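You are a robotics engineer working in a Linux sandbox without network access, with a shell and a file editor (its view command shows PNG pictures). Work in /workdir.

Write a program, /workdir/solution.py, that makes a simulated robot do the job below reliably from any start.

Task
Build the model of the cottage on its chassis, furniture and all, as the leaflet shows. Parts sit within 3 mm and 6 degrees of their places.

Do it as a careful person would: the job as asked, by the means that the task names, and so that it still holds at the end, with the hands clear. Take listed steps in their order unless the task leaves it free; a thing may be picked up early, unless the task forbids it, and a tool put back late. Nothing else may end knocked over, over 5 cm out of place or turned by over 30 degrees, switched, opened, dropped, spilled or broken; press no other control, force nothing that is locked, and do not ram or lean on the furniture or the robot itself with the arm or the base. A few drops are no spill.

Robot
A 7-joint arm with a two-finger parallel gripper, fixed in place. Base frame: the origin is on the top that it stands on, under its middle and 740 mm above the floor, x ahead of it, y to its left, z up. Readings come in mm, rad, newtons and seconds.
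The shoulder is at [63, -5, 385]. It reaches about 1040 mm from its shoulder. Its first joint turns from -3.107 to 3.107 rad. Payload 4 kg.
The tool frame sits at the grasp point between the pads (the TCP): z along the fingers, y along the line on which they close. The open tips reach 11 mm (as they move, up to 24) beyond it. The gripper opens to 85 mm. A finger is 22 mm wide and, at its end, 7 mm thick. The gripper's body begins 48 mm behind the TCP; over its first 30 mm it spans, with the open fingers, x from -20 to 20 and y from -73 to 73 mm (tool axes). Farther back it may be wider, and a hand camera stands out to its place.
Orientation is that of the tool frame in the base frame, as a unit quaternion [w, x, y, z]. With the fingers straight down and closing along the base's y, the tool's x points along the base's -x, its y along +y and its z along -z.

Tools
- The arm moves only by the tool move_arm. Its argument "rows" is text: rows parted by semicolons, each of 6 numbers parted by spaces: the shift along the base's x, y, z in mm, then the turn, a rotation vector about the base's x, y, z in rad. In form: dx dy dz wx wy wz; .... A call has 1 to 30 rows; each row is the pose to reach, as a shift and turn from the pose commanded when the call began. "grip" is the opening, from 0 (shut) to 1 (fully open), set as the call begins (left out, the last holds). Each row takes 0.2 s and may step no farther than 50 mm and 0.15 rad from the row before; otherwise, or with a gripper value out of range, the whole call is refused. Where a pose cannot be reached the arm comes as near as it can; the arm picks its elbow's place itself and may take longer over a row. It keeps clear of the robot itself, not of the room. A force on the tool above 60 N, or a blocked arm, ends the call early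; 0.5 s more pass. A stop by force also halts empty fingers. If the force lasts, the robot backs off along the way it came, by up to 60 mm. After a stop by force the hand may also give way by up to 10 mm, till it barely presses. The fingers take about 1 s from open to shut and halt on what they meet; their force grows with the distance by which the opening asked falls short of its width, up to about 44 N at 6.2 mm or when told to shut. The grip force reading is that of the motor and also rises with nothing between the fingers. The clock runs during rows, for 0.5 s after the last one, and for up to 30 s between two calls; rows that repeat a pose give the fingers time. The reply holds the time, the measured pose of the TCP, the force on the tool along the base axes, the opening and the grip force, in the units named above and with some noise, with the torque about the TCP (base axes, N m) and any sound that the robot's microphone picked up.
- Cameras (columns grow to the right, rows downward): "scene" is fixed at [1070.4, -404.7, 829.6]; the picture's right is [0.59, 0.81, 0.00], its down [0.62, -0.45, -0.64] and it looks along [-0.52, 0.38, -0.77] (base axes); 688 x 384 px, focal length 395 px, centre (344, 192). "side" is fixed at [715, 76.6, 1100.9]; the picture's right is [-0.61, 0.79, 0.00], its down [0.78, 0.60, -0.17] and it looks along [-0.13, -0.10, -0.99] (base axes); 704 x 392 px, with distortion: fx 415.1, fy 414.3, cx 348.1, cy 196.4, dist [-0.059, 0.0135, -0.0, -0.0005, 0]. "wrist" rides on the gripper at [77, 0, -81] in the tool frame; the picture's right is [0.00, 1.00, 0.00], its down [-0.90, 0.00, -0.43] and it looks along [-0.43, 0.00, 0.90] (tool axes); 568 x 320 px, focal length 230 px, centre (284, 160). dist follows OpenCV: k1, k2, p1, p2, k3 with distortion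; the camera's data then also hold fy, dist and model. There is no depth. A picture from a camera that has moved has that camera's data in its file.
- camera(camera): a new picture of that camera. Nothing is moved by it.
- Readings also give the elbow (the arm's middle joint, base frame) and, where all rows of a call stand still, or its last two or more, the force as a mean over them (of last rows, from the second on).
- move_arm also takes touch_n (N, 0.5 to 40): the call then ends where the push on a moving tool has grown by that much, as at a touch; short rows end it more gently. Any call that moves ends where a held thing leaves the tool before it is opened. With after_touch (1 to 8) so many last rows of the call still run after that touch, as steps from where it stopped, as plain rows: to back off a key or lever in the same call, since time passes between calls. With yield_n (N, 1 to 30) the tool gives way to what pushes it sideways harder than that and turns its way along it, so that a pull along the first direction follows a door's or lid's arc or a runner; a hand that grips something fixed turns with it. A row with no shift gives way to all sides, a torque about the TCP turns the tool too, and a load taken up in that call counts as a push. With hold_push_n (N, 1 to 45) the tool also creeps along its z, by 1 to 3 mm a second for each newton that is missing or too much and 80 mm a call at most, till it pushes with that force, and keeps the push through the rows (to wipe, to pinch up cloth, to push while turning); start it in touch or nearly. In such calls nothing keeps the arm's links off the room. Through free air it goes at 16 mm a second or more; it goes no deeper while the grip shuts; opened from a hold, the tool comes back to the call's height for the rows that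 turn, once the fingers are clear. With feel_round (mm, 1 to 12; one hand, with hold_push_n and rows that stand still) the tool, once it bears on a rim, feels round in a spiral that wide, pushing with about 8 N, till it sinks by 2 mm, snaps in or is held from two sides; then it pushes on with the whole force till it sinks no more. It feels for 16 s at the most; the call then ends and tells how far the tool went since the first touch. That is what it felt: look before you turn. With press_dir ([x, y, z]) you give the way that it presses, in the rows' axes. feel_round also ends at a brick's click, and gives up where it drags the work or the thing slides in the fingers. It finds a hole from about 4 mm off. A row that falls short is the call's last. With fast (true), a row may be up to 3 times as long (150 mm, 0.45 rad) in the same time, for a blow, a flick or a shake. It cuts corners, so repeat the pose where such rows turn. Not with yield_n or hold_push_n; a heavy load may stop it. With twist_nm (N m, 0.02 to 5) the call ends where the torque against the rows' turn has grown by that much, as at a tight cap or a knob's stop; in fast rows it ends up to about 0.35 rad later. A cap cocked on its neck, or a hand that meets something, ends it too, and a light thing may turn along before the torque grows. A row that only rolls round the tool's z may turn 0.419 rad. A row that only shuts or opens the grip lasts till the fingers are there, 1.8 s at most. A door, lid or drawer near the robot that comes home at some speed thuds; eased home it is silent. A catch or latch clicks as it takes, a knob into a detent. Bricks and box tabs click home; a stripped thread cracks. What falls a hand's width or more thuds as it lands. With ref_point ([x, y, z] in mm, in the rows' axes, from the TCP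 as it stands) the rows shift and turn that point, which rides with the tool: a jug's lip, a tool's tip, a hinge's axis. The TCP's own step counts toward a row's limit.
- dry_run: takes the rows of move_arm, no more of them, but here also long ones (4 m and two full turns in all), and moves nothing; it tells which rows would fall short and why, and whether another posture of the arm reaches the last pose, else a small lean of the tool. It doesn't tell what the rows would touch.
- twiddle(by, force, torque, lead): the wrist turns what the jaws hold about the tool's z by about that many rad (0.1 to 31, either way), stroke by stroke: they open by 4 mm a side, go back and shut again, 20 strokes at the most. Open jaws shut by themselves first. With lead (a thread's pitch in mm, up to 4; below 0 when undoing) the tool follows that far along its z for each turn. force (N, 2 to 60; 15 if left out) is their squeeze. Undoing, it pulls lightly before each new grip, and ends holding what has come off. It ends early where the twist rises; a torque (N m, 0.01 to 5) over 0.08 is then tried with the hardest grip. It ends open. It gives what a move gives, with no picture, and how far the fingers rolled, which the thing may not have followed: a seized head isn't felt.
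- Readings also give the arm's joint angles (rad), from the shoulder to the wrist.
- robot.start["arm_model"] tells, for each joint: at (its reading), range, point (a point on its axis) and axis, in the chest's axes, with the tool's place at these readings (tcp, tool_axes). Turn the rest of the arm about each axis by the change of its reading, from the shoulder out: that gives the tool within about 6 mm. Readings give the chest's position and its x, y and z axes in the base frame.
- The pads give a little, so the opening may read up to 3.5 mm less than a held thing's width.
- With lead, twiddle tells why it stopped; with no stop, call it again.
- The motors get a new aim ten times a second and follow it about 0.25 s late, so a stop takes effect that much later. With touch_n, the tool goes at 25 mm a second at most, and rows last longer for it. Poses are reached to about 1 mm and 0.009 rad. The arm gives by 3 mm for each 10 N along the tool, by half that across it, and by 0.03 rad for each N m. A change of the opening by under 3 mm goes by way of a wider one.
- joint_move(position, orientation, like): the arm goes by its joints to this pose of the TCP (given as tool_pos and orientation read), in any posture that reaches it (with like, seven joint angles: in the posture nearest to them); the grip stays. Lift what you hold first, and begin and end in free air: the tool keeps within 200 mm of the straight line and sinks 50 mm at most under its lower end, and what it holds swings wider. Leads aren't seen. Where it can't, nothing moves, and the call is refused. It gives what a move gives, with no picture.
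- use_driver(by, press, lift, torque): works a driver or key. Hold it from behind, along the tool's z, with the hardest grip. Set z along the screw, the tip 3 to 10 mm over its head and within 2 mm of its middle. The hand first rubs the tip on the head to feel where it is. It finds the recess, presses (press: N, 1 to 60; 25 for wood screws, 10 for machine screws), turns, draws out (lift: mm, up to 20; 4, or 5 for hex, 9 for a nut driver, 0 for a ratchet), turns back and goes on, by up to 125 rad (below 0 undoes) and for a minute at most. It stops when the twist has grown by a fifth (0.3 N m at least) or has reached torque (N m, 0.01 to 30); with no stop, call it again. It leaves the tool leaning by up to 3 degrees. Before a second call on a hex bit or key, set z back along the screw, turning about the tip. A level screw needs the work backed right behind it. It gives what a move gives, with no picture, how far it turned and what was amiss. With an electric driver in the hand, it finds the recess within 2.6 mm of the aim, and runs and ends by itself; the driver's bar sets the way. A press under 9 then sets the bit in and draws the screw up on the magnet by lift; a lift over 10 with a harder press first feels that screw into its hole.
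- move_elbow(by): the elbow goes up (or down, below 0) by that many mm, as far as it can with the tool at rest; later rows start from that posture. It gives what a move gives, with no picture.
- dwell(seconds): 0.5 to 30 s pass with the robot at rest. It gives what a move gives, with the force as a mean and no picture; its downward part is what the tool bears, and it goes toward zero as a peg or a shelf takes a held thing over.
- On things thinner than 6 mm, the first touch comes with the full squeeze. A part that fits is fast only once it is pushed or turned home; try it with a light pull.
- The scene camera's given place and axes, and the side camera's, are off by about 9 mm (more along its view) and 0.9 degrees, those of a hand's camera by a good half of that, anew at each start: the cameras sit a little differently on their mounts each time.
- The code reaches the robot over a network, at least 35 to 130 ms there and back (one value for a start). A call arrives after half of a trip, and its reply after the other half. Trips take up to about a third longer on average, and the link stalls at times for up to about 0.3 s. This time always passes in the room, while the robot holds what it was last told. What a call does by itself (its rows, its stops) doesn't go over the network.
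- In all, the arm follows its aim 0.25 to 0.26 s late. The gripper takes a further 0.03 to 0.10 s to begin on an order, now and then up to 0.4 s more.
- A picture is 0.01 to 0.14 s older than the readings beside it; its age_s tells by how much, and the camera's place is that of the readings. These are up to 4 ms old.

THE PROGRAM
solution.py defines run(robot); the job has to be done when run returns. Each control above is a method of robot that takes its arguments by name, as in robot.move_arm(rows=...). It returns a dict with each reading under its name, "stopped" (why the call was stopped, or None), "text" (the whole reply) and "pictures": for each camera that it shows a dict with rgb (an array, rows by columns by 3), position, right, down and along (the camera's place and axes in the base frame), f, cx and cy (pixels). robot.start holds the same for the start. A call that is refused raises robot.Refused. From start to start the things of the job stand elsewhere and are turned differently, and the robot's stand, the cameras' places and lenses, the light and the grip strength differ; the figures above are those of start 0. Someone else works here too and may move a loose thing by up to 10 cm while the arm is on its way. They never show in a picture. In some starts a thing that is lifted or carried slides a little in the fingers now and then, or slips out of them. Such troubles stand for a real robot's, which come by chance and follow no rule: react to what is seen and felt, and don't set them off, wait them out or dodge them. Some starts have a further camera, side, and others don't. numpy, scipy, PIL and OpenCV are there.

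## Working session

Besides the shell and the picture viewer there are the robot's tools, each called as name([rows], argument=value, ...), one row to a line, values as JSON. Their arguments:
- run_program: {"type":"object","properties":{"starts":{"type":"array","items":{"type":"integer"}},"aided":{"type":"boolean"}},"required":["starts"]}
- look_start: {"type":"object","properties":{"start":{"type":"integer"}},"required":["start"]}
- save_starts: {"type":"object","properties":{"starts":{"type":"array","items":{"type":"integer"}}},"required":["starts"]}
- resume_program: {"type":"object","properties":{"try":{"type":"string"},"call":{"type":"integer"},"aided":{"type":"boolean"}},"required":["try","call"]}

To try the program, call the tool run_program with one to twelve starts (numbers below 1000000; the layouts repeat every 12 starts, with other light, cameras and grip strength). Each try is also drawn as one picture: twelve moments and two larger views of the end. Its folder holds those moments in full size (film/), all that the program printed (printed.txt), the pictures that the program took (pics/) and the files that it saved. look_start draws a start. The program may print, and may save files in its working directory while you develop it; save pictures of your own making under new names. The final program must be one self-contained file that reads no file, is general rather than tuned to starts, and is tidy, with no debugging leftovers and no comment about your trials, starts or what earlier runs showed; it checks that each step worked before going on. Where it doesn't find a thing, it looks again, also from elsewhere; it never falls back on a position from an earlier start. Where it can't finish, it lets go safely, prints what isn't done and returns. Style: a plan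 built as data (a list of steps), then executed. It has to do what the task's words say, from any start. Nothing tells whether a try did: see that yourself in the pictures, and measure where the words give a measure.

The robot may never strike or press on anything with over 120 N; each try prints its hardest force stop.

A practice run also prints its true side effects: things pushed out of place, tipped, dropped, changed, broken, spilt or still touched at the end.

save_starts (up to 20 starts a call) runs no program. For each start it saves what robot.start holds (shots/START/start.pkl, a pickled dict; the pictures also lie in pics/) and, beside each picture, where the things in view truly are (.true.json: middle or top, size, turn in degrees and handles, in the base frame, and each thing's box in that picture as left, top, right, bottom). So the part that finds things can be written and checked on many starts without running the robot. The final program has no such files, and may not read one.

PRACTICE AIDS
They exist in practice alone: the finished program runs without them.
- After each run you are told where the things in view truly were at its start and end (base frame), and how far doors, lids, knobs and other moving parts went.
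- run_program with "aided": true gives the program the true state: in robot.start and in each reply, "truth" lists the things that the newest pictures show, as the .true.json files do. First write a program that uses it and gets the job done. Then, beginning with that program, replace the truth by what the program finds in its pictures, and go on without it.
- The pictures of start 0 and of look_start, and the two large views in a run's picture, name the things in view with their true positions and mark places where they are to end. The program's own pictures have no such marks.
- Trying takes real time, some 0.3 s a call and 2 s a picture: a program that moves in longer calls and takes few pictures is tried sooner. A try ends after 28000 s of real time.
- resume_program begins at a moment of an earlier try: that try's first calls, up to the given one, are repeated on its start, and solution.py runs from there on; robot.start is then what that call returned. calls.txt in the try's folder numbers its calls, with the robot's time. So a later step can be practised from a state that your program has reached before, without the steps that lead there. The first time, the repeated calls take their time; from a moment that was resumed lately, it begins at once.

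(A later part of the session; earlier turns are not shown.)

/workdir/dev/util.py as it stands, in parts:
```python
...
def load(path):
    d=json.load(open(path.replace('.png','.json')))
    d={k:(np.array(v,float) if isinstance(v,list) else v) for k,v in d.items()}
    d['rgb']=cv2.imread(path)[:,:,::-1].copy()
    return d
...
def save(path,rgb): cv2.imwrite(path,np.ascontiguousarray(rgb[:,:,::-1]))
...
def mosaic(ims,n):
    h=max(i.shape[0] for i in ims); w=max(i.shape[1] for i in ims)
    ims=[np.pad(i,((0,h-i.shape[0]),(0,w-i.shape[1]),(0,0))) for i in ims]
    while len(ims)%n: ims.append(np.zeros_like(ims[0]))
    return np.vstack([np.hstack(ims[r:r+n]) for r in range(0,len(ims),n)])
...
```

run_program(starts=[2,3,5,6,7,8,9,10,11], aided=true)

```text
start 2: the program ran to its end; ended at 60 s after 34 calls; force stops 0; side effects: none; picture: runs/010_start2/film.png
truly, at the start (base frame, mm): model chassis middle [435.0, -80.0, 23.0], turned 137.0 degrees; long wall middle [675.0, -372.0, 48.0], turned 130.0 degrees; notched wall middle [717.0, -336.0, 48.0], turned 130.0 degrees; end wall middle [796.0, -344.0, 48.0], turned 130.0 degrees; entrance wall middle [722.0, -257.0, 48.0], turned 130.0 degrees; partition wall middle [838.0, -308.0, 44.0], turned 130.0 degrees; porch railing middle [764.0, -221.0, 28.0], turned 130.0 degrees; outset window middle [473.0, 129.0, 19.0], turned -16.0 degrees; model bed middle [646.0, -54.0, 18.0], turned 83.0 degrees; model kitchen middle [608.0, 64.0, 18.0], turned -75.0 degrees; model sofa middle [494.0, 45.0, 17.0], turned 17.0 degrees; porch post middle [374.0, 169.0, 47.0], turned 118.0 degrees; porch post middle [335.0, 148.0, 47.0], turned 118.0 degrees; porch post middle [353.0, 208.0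, 47.0], turned 118.0 degrees; porch post middle [314.0, 187.0, 47.0], turned 118.0 degrees; main roof middle [202.0, 100.0, 27.0], turned 139.0 degrees
truly, at the end (base frame, mm): model chassis middle [435.0, -80.0, 23.0], turned 137.0 degrees; long wall middle [675.0, -372.0, 48.0], turned 130.0 degrees; notched wall middle [717.0, -336.0, 48.0], turned 130.0 degrees; end wall middle [796.0, -344.0, 48.0], turned 130.0 degrees; entrance wall middle [722.0, -257.0, 48.0], turned 130.0 degrees; partition wall middle [838.0, -308.0, 44.0], turned 130.0 degrees; porch railing middle [764.0, -221.0, 28.0], turned 130.0 degrees; outset window middle [473.0, 129.0, 19.0], turned -16.0 degrees; model bed middle [646.0, -54.0, 18.0], turned 83.0 degrees; model kitchen middle [608.0, 64.0, 18.0], turned -75.0 degrees; model sofa middle [494.0, 45.0, 17.0], turned 17.0 degrees; porch post middle [374.0, 169.0, 47.0], turned 118.0 degrees; porch post middle [335.0, 148.0, 47.0], turned 118.0 degrees; porch post middle [353.0, 208.0, 47.0], turned 118.0 degrees; porch post middle [314.0, 187.0, 47.0], turned 118.0 degrees; main roof middle [202.0, 100.0, 27.0], turned 139.0 degrees
620 10 [328  30   2]
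time 56.2
jm [ 0.2  1.1 -0.1 -2.  -2.   3.1] [-0.2 -0.  -0.4 -2.  -2.   3.1] 0.7999999999999972
jm [ 0.  -1.1  0.3 -2.  -2.   3.1] [ 0.   0.2  0.2 -2.  -2.   3.1] 0.7000000000000028

start 3: the program ran to its end; ended at 60 s after 35 calls; force stops 0; side effects: none; picture: runs/010_start3/film.png
truly, at the start (base frame, mm): model chassis middle [307.0, -317.0, 23.0], turned 90.0 degrees; long wall middle [225.0, -639.0, 48.0], turned 92.0 degrees; notched wall middle [280.0, -637.0, 48.0], turned 92.0 degrees; end wall middle [337.0, -691.0, 48.0], turned 92.0 degrees; entrance wall middle [333.0, -577.0, 48.0], turned 92.0 degrees; partition wall middle [392.0, -689.0, 44.0], turned 92.0 degrees; porch railing middle [388.0, -575.0, 28.0], turned 92.0 degrees; outset window middle [449.0, -271.0, 19.0], turned -154.0 degrees; model bed middle [475.0, -543.0, 18.0], turned -85.0 degrees; model kitchen middle [171.0, -370.0, 18.0], turned 85.0 degrees; model sofa middle [488.0, -82.0, 17.0], turned -117.0 degrees; porch post middle [399.0, -93.0, 47.0], turned 90.0 degrees; porch post middle [355.0, -93.0, 47.0], turned 90.0 degrees; porch post middle [399.0, -49.0, 47.0], turned 90.0 degrees; porch post middle [355.0, -49.0, 47.0], turned 90.0 degrees; main roof middle [233.0, 3.0, 27.0], turned 92.0 degrees
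truly, at the end (base frame, mm): model chassis middle [307.0, -317.0, 23.0], turned 90.0 degrees; long wall middle [225.0, -639.0, 48.0], turned 92.0 degrees; notched wall middle [280.0, -637.0, 48.0], turned 92.0 degrees; end wall middle [337.0, -691.0, 48.0], turned 92.0 degrees; entrance wall middle [333.0, -577.0, 48.0], turned 92.0 degrees; partition wall middle [392.0, -689.0, 44.0], turned 92.0 degrees; porch railing middle [388.0, -575.0, 28.0], turned 92.0 degrees; outset window middle [449.0, -271.0, 19.0], turned -154.0 degrees; model bed middle [475.0, -543.0, 18.0], turned -85.0 degrees; model kitchen middle [171.0, -370.0, 18.0], turned 85.0 degrees; model sofa middle [488.0, -82.0, 17.0], turned -117.0 degrees; porch post middle [399.0, -93.0, 47.0], turned 90.0 degrees; porch post middle [355.0, -93.0, 47.0], turned 90.0 degrees; porch post middle [399.0, -49.0, 47.0], turned 90.0 degrees; porch post middle [355.0, -49.0, 47.0], turned 90.0 degrees; main roof middle [233.0, 3.0, 27.0], turned 92.0 degrees
645 10 [339  23   2]
time 56.3
jm [ 1.9  2.1  0.   2.2  3.2 -1.7] [ 0.3  0.4 -0.2  2.2  3.2 -1.7] 0.8999999999999986
jm [-0.5 -0.2  0.4  2.2  3.2 -1.7] [ 0.1  0.7 -0.4  2.2  3.2 -1.7] 0.7000000000000028

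start 5: the program ran to its end; ended at 59 s after 34 calls; force stops 0; side effects: none; picture: runs/010_start5/film.png
truly, at the start (base frame, mm): model chassis middle [318.0, 356.0, 23.0], turned 90.0 degrees; long wall middle [302.0, -24.0, 48.0], turned 114.0 degrees; notched wall middle [352.0, -1.0, 48.0], turned 114.0 degrees; end wall middle [426.0, -31.0, 48.0], turned 114.0 degrees; entrance wall middle [379.0, 73.0, 48.0], turned 114.0 degrees; partition wall middle [476.0, -8.0, 44.0], turned 114.0 degrees; porch railing middle [429.0, 96.0, 28.0], turned 114.0 degrees; outset window middle [502.0, 405.0, 19.0], turned 4.0 degrees; model bed middle [480.0, 509.0, 18.0], turned -162.0 degrees; model kitchen middle [494.0, 343.0, 18.0], turned 99.0 degrees; model sofa middle [486.0, 776.0, 17.0], turned 111.0 degrees; porch post middle [467.0, 571.0, 47.0], turned 87.0 degrees; porch post middle [423.0, 574.0, 47.0], turned 87.0 degrees; porch post middle [470.0, 615.0, 47.0], turned 87.0 degrees; porch post middle [426.0, 618.0, 47.0], turned 87.0 degrees; main roof middle [228.0, 696.0, 27.0], turned 89.0 degrees
truly, at the end (base frame, mm): model chassis middle [318.0, 356.0, 23.0], turned 90.0 degrees; long wall middle [302.0, -24.0, 48.0], turned 114.0 degrees; notched wall middle [352.0, -1.0, 48.0], turned 114.0 degrees; end wall middle [426.0, -31.0, 48.0], turned 114.0 degrees; entrance wall middle [379.0, 73.0, 48.0], turned 114.0 degrees; partition wall middle [476.0, -8.0, 44.0], turned 114.0 degrees; porch railing middle [429.0, 96.0, 28.0], turned 114.0 degrees; outset window middle [502.0, 405.0, 19.0], turned 4.0 degrees; model bed middle [480.0, 509.0, 18.0], turned -162.0 degrees; model kitchen middle [494.0, 343.0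, 18.0], turned 99.0 degrees; model sofa middle [486.0, 776.0, 17.0], turned 111.0 degrees; porch post middle [467.0, 571.0, 47.0], turned 87.0 degrees; porch post middle [423.0, 574.0, 47.0], turned 87.0 degrees; porch post middle [470.0, 615.0, 47.0], turned 87.0 degrees; porch post middle [426.0, 618.0, 47.0], turned 87.0 degrees; main roof middle [228.0, 696.0, 27.0], turned 89.0 degrees
552 10 [308  39]
time 54.9
jm [ 0.9  0.7  0.  -0.3 -1.2 -2. ] [-0.2 -0.2 -0.1 -0.5 -1.2 -4. ] 0.8000000000000043
jm [-0.4  0.1  0.3 -0.5 -1.2 -4. ] [-0.3  0.1  0.3 -0.5 -1.2 -4. ] 0.7999999999999972

start 6: the program ran to its end; ended at 62 s after 35 calls; force stops 0; side effects: none; picture: runs/010_start6/film.png
truly, at the start (base frame, mm): model chassis middle [467.0, -92.0, 23.0], turned 146.0 degrees; long wall middle [593.0, -420.0, 48.0], turned 132.0 degrees; notched wall middle [634.0, -383.0, 48.0], turned 132.0 degrees; end wall middle [713.0, -389.0, 48.0], turned 132.0 degrees; entrance wall middle [637.0, -304.0, 48.0], turned 132.0 degrees; partition wall middle [754.0, -353.0, 44.0], turned 132.0 degrees; porch railing middle [678.0, -267.0, 28.0], turned 132.0 degrees; outset window middle [637.0, -4.0, 19.0], turned -25.0 degrees; model bed middle [444.0, 198.0, 18.0], turned -121.0 degrees; model kitchen middle [717.0, -100.0, 18.0], turned 73.0 degrees; model sofa middle [592.0, 56.0, 17.0], turned -94.0 degrees; porch post middle [378.0, 165.0, 47.0], turned 146.0 degrees; porch post middle [354.0, 128.0, 47.0], turned 146.0 degrees; porch post middle [342.0, 189.0, 47.0], turned 146.0 degrees; porch post middle [317.0, 153.0, 47.0], turned 146.0 degrees; main roof middle [218.0, 91.0, 27.0], turned 139.0 degrees
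truly, at the end (base frame, mm): model chassis middle [467.0, -92.0, 23.0], turned 146.0 degrees; long wall middle [593.0, -420.0, 48.0], turned 132.0 degrees; notched wall middle [634.0, -383.0, 48.0], turned 132.0 degrees; end wall middle [713.0, -389.0, 48.0], turned 132.0 degrees; entrance wall middle [637.0, -304.0, 48.0], turned 132.0 degrees; partition wall middle [754.0, -353.0, 44.0], turned 132.0 degrees; porch railing middle [678.0, -267.0, 28.0], turned 132.0 degrees; outset window middle [637.0, -4.0, 19.0], turned -25.0 degrees; model bed middle [444.0, 198.0, 18.0], turned -121.0 degrees; model kitchen middle [717.0, -100.0, 18.0], turned 73.0 degrees; model sofa middle [592.0, 56.0, 17.0], turned -94.0 degrees; porch post middle [378.0, 165.0, 47.0], turned 146.0 degrees; porch post middle [354.0, 128.0, 47.0], turned 146.0 degrees; porch post middle [342.0, 189.0, 47.0], turned 146.0 degrees; porch post middle [317.0, 153.0, 47.0], turned 146.0 degrees; main roof middle [218.0, 91.0, 27.0], turned 139.0 degrees
563 10 [311  25]
time 58.4
jm [ 0.5 -1.1  0.2 -1.9  0.6  0.5] [ 0.1  0.2  0.2 -1.9  0.6  0.5] 0.8999999999999986
jm [ 0.5  0.7  0.2 -1.9  0.6  3. ] [ 0.2 -0.3  0.4 -1.9  0.6  0.5] 0.8000000000000043

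start 7: the program ran to its end; ended at 64 s after 35 calls; force stops 0; side effects: none; picture: runs/010_start7/film.png
truly, at the start (base frame, mm): model chassis middle [237.0, -388.0, 23.0], turned 97.0 degrees; long wall middle [190.0, -726.0, 48.0], turned 102.0 degrees; notched wall middle [244.0, -714.0, 48.0], turned 102.0 degrees; end wall middle [310.0, -758.0, 48.0], turned 102.0 degrees; entrance wall middle [285.0, -647.0, 48.0], turned 102.0 degrees; partition wall middle [363.0, -746.0, 44.0], turned 102.0 degrees; porch railing middle [339.0, -635.0, 28.0], turned 102.0 degrees; outset window middle [484.0, -201.0, 19.0], turned 102.0 degrees; model bed middle [461.0, -484.0, 18.0], turned -90.0 degrees; model kitchen middle [409.0, -408.0, 18.0], turned 64.0 degrees; model sofa middle [410.0, -261.0, 17.0], turned -101.0 degrees; porch post middle [360.0, -176.0, 47.0], turned 83.0 degrees; porch post middle [316.0, -170.0, 47.0], turned 83.0 degrees; porch post middle [365.0, -132.0, 47.0], turned 83.0 degrees; porch post middle [322.0, -126.0, 47.0], turned 83.0 degrees; main roof middle [202.0, -35.0, 27.0], turned 86.0 degrees
truly, at the end (base frame, mm): model chassis middle [237.0, -388.0, 23.0], turned 97.0 degrees; long wall middle [190.0, -726.0, 48.0], turned 102.0 degrees; notched wall middle [244.0, -714.0, 48.0], turned 102.0 degrees; end wall middle [310.0, -758.0, 48.0], turned 102.0 degrees; entrance wall middle [285.0, -647.0, 48.0], turned 102.0 degrees; partition wall middle [363.0, -746.0, 44.0], turned 102.0 degrees; porch railing middle [339.0, -635.0, 28.0], turned 102.0 degrees; outset window middle [484.0, -201.0, 19.0], turned 102.0 degrees; model bed middle [461.0, -484.0, 18.0], turned -90.0 degrees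; model kitchen middle [409.0, -408.0, 18.0], turned 64.0 degrees; model sofa middle [410.0, -261.0, 17.0], turned -101.0 degrees; porch post middle [360.0, -176.0, 47.0], turned 83.0 degrees; porch post middle [316.0, -170.0, 47.0], turned 83.0 degrees; porch post middle [365.0, -132.0, 47.0], turned 83.0 degrees; porch post middle [322.0, -126.0, 47.0], turned 83.0 degrees; main roof middle [202.0, -35.0, 27.0], turned 86.0 degrees
539 10 [315  14   1]
time 60.1
jm [-0.5  0.1 -0.4 -0.2  0.8 -4.6] [-0.5  0.1 -0.6  0.5  2.7 -4.7] 0.8000000000000043
jm [ 0.3  0.5  0.  -2.3  1.5 -3. ] [-0.   0.5 -0.2  0.5  2.7 -4.7] 0.8999999999999915

start 8: the program ran to its end; ended at 64 s after 35 calls; force stops 0; side effects: none; picture: runs/010_start8/film.png
truly, at the start (base frame, mm): model chassis middle [236.0, -392.0, 23.0], turned 89.0 degrees; long wall middle [157.0, -715.0, 48.0], turned 80.0 degrees; notched wall middle [211.0, -725.0, 48.0], turned 80.0 degrees; end wall middle [256.0, -790.0, 48.0], turned 80.0 degrees; entrance wall middle [275.0, -678.0, 48.0], turned 80.0 degrees; partition wall middle [310.0, -799.0, 44.0], turned 80.0 degrees; porch railing middle [329.0, -687.0, 28.0], turned 80.0 degrees; outset window middle [390.0, -286.0, 19.0], turned -47.0 degrees; model bed middle [434.0, -454.0, 18.0], turned 124.0 degrees; model kitchen middle [389.0, -545.0, 18.0], turned -168.0 degrees; model sofa middle [303.0, -190.0, 17.0], turned 5.0 degrees; porch post middle [418.0, -166.0, 47.0], turned 91.0 degrees; porch post middle [374.0, -167.0, 47.0], turned 91.0 degrees; porch post middle [417.0, -122.0, 47.0], turned 91.0 degrees; porch post middle [373.0, -123.0, 47.0], turned 91.0 degrees; main roof middle [227.0, -57.0, 27.0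], turned 96.0 degrees
truly, at the end (base frame, mm): model chassis middle [236.0, -392.0, 23.0], turned 89.0 degrees; long wall middle [157.0, -715.0, 48.0], turned 80.0 degrees; notched wall middle [211.0, -725.0, 48.0], turned 80.0 degrees; end wall middle [256.0, -790.0, 48.0], turned 80.0 degrees; entrance wall middle [275.0, -678.0, 48.0], turned 80.0 degrees; partition wall middle [310.0, -799.0, 44.0], turned 80.0 degrees; porch railing middle [329.0, -687.0, 28.0], turned 80.0 degrees; outset window middle [390.0, -286.0, 19.0], turned -47.0 degrees; model bed middle [434.0, -454.0, 18.0], turned 124.0 degrees; model kitchen middle [389.0, -545.0, 18.0], turned -168.0 degrees; model sofa middle [303.0, -190.0, 17.0], turned 5.0 degrees; porch post middle [418.0, -166.0, 47.0], turned 91.0 degrees; porch post middle [374.0, -167.0, 47.0], turned 91.0 degrees; porch post middle [417.0, -122.0, 47.0], turned 91.0 degrees; porch post middle [373.0, -123.0, 47.0], turned 91.0 degrees; main roof middle [227.0, -57.0, 27.0], turned 96.0 degrees
581 10 [322  14   1]
time 60.5
jm [-0.7 -0.8  0.  -2.6  3.7 -1.4] [ 0.1  0.1 -0.2 -2.6  3.7 -1.4] 0.7999999999999972
jm [ 0.2 -0.5  0.3 -2.6  3.7 -1.4] [ 0.3 -0.6  0.   1.1  2.1 -0.9] 0.8000000000000043

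start 9: the program ran to its end; ended at 64 s after 35 calls; force stops 0; side effects: none; picture: runs/010_start9/film.png
truly, at the start (base frame, mm): model chassis middle [218.0, -367.0, 23.0], turned 93.0 degrees; long wall middle [170.0, -713.0, 48.0], turned 100.0 degrees; notched wall middle [224.0, -703.0, 48.0], turned 100.0 degrees; end wall middle [288.0, -750.0, 48.0], turned 100.0 degrees; entrance wall middle [269.0, -638.0, 48.0], turned 100.0 degrees; partition wall middle [343.0, -741.0, 44.0], turned 100.0 degrees; porch railing middle [323.0, -628.0, 28.0], turned 100.0 degrees; outset window middle [367.0, -368.0, 19.0], turned -71.0 degrees; model bed middle [362.0, -445.0, 18.0], turned -174.0 degrees; model kitchen middle [437.0, -706.0, 18.0], turned -1.0 degrees; model sofa middle [438.0, -410.0, 17.0], turned -31.0 degrees; porch post middle [404.0, -189.0, 47.0], turned 108.0 degrees; porch post middle [362.0, -203.0, 47.0], turned 108.0 degrees; porch post middle [391.0, -147.0, 47.0], turned 108.0 degrees; porch post middle [349.0, -161.0, 47.0], turned 108.0 degrees; main roof middle [202.0, -34.0, 27.0], turned 81.0 degrees
truly, at the end (base frame, mm): model chassis middle [218.0, -367.0, 23.0], turned 93.0 degrees; long wall middle [170.0, -713.0, 48.0], turned 100.0 degrees; notched wall middle [224.0, -703.0, 48.0], turned 100.0 degrees; end wall middle [288.0, -750.0, 48.0], turned 100.0 degrees; entrance wall middle [269.0, -638.0, 48.0], turned 100.0 degrees; partition wall middle [343.0, -741.0, 44.0], turned 100.0 degrees; porch railing middle [323.0, -628.0, 28.0], turned 100.0 degrees; outset window middle [367.0, -368.0, 19.0], turned -71.0 degrees; model bed middle [362.0, -445.0, 18.0], turned -174.0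 degrees; model kitchen middle [437.0, -706.0, 18.0], turned -1.0 degrees; model sofa middle [438.0, -410.0, 17.0], turned -31.0 degrees; porch post middle [404.0, -189.0, 47.0], turned 108.0 degrees; porch post middle [362.0, -203.0, 47.0], turned 108.0 degrees; porch post middle [391.0, -147.0, 47.0], turned 108.0 degrees; porch post middle [349.0, -161.0, 47.0], turned 108.0 degrees; main roof middle [202.0, -34.0, 27.0], turned 81.0 degrees
563 10 [313  26   2]
time 60.1
jm [ 0.  -0.2  0.3 -0.1  2.8  4.2] [ 0.  -0.2  0.2 -0.1  2.8  4.2] 0.7999999999999972
jm [ 0.2 -0.2  0.2 -0.1  2.8  4.2] [ 0.1 -0.3  0.2 -0.1  2.8  4.2] 0.7000000000000028

start 10: the program ran to its end; ended at 57 s after 33 calls; force stops 0; side effects: none; picture: runs/010_start10/film.png
truly, at the start (base frame, mm): model chassis middle [267.0, -322.0, 23.0], turned 87.0 degrees; long wall middle [219.0, -637.0, 48.0], turned 85.0 degrees; notched wall middle [273.0, -641.0, 48.0], turned 85.0 degrees; end wall middle [324.0, -703.0, 48.0], turned 85.0 degrees; entrance wall middle [333.0, -589.0, 48.0], turned 85.0 degrees; partition wall middle [379.0, -707.0, 44.0], turned 85.0 degrees; porch railing middle [388.0, -593.0, 28.0], turned 85.0 degrees; outset window middle [430.0, -483.0, 19.0], turned 180.0 degrees; model bed middle [482.0, -735.0, 18.0], turned -169.0 degrees; model kitchen middle [486.0, -176.0, 18.0], turned -172.0 degrees; model sofa middle [518.0, -311.0, 17.0], turned -73.0 degrees; porch post middle [474.0, -98.0, 47.0], turned 83.0 degrees; porch post middle [431.0, -93.0, 47.0], turned 83.0 degrees; porch post middle [479.0, -54.0, 47.0], turned 83.0 degrees; porch post middle [436.0, -49.0, 47.0], turned 83.0 degrees; main roof middle [227.0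, -1.0, 27.0], turned 118.0 degrees
truly, at the end (base frame, mm): model chassis middle [267.0, -322.0, 23.0], turned 87.0 degrees; long wall middle [219.0, -637.0, 48.0], turned 85.0 degrees; notched wall middle [273.0, -641.0, 48.0], turned 85.0 degrees; end wall middle [324.0, -703.0, 48.0], turned 85.0 degrees; entrance wall middle [333.0, -589.0, 48.0], turned 85.0 degrees; partition wall middle [379.0, -707.0, 44.0], turned 85.0 degrees; porch railing middle [388.0, -593.0, 28.0], turned 85.0 degrees; outset window middle [430.0, -483.0, 19.0], turned 180.0 degrees; model bed middle [482.0, -735.0, 18.0], turned -169.0 degrees; model kitchen middle [486.0, -176.0, 18.0], turned -172.0 degrees; model sofa middle [518.0, -311.0, 17.0], turned -73.0 degrees; porch post middle [474.0, -98.0, 47.0], turned 83.0 degrees; porch post middle [431.0, -93.0, 47.0], turned 83.0 degrees; porch post middle [479.0, -54.0, 47.0], turned 83.0 degrees; porch post middle [436.0, -49.0, 47.0], turned 83.0 degrees; main roof middle [227.0, -1.0, 27.0], turned 118.0 degrees
639 10 [329  36]
time 52.9
jm [ 0.4 -1.2 -0.1  4.3 -1.6 -3.3] [-0.1 -0.3 -0.1  4.3 -1.6 -3.3] 0.8999999999999986
jm [-0.6 -0.3  0.   4.3 -1.6 -3.3] [-0.6 -0.3 -0.2  4.3 -1.6 -3.3] 0.7999999999999972

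start 11: the program ran to its end; ended at 64 s after 34 calls; force stops 0; side effects: none; picture: runs/010_start11/film.png
truly, at the start (base frame, mm): model chassis middle [312.0, -345.0, 23.0], turned 90.0 degrees; long wall middle [252.0, -636.0, 48.0], turned 83.0 degrees; notched wall middle [307.0, -643.0, 48.0], turned 83.0 degrees; end wall middle [354.0, -706.0, 48.0], turned 83.0 degrees; entrance wall middle [369.0, -593.0, 48.0], turned 83.0 degrees; partition wall middle [409.0, -713.0, 44.0], turned 83.0 degrees; porch railing middle [423.0, -600.0, 28.0], turned 83.0 degrees; outset window middle [183.0, -217.0, 19.0], turned -152.0 degrees; model bed middle [456.0, -464.0, 18.0], turned 112.0 degrees; model kitchen middle [474.0, -315.0, 18.0], turned 38.0 degrees; model sofa middle [471.0, -202.0, 17.0], turned 41.0 degrees; porch post middle [418.0, -71.0, 47.0], turned 73.0 degrees; porch post middle [376.0, -58.0, 47.0], turned 73.0 degrees; porch post middle [431.0, -29.0, 47.0], turned 73.0 degrees; porch post middle [389.0, -16.0, 47.0], turned 73.0 degrees; main roof middle [238.0, -51.0, 27.0], turned 80.0 degrees
truly, at the end (base frame, mm): model chassis middle [312.0, -345.0, 23.0], turned 90.0 degrees; long wall middle [252.0, -636.0, 48.0], turned 83.0 degrees; notched wall middle [307.0, -643.0, 48.0], turned 83.0 degrees; end wall middle [354.0, -706.0, 48.0], turned 83.0 degrees; entrance wall middle [369.0, -593.0, 48.0], turned 83.0 degrees; partition wall middle [409.0, -713.0, 44.0], turned 83.0 degrees; porch railing middle [423.0, -600.0, 28.0], turned 83.0 degrees; outset window middle [183.0, -217.0, 19.0], turned -152.0 degrees; model bed middle [456.0, -464.0, 18.0], turned 112.0 degrees; model kitchen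 middle [474.0, -315.0, 18.0], turned 38.0 degrees; model sofa middle [471.0, -202.0, 17.0], turned 41.0 degrees; porch post middle [418.0, -71.0, 47.0], turned 73.0 degrees; porch post middle [376.0, -58.0, 47.0], turned 73.0 degrees; porch post middle [431.0, -29.0, 47.0], turned 73.0 degrees; porch post middle [389.0, -16.0, 47.0], turned 73.0 degrees; main roof middle [238.0, -51.0, 27.0], turned 80.0 degrees
612 10 [318  36   1]
time 60.5
jm [ 0.1 -0.7 -0.7  0.   0.  -2.8] [ 0.1 -0.5  0.2  0.   0.  -2.8] 0.8999999999999986
jm [ 0.5 -0.2 -0.6  0.   0.  -2.8] [-0.2  0.3  0.4  0.   0.  -2.8] 0.7999999999999972
```

```bash
cd /workdir; cat > dev/t2.py <<'E'
import sys; sys.path.insert(0,'/workdir/dev')
from util import *
L=pickle.load(open(sys.argv[1]+'/log.pkl','rb'))
save('/tmp/a.png',mosaic([l['rgb'] for l in L if l['cam']=='wrist'][:15],3))
E
python dev/t2.py runs/009_start0
```

```text
(no output)
```

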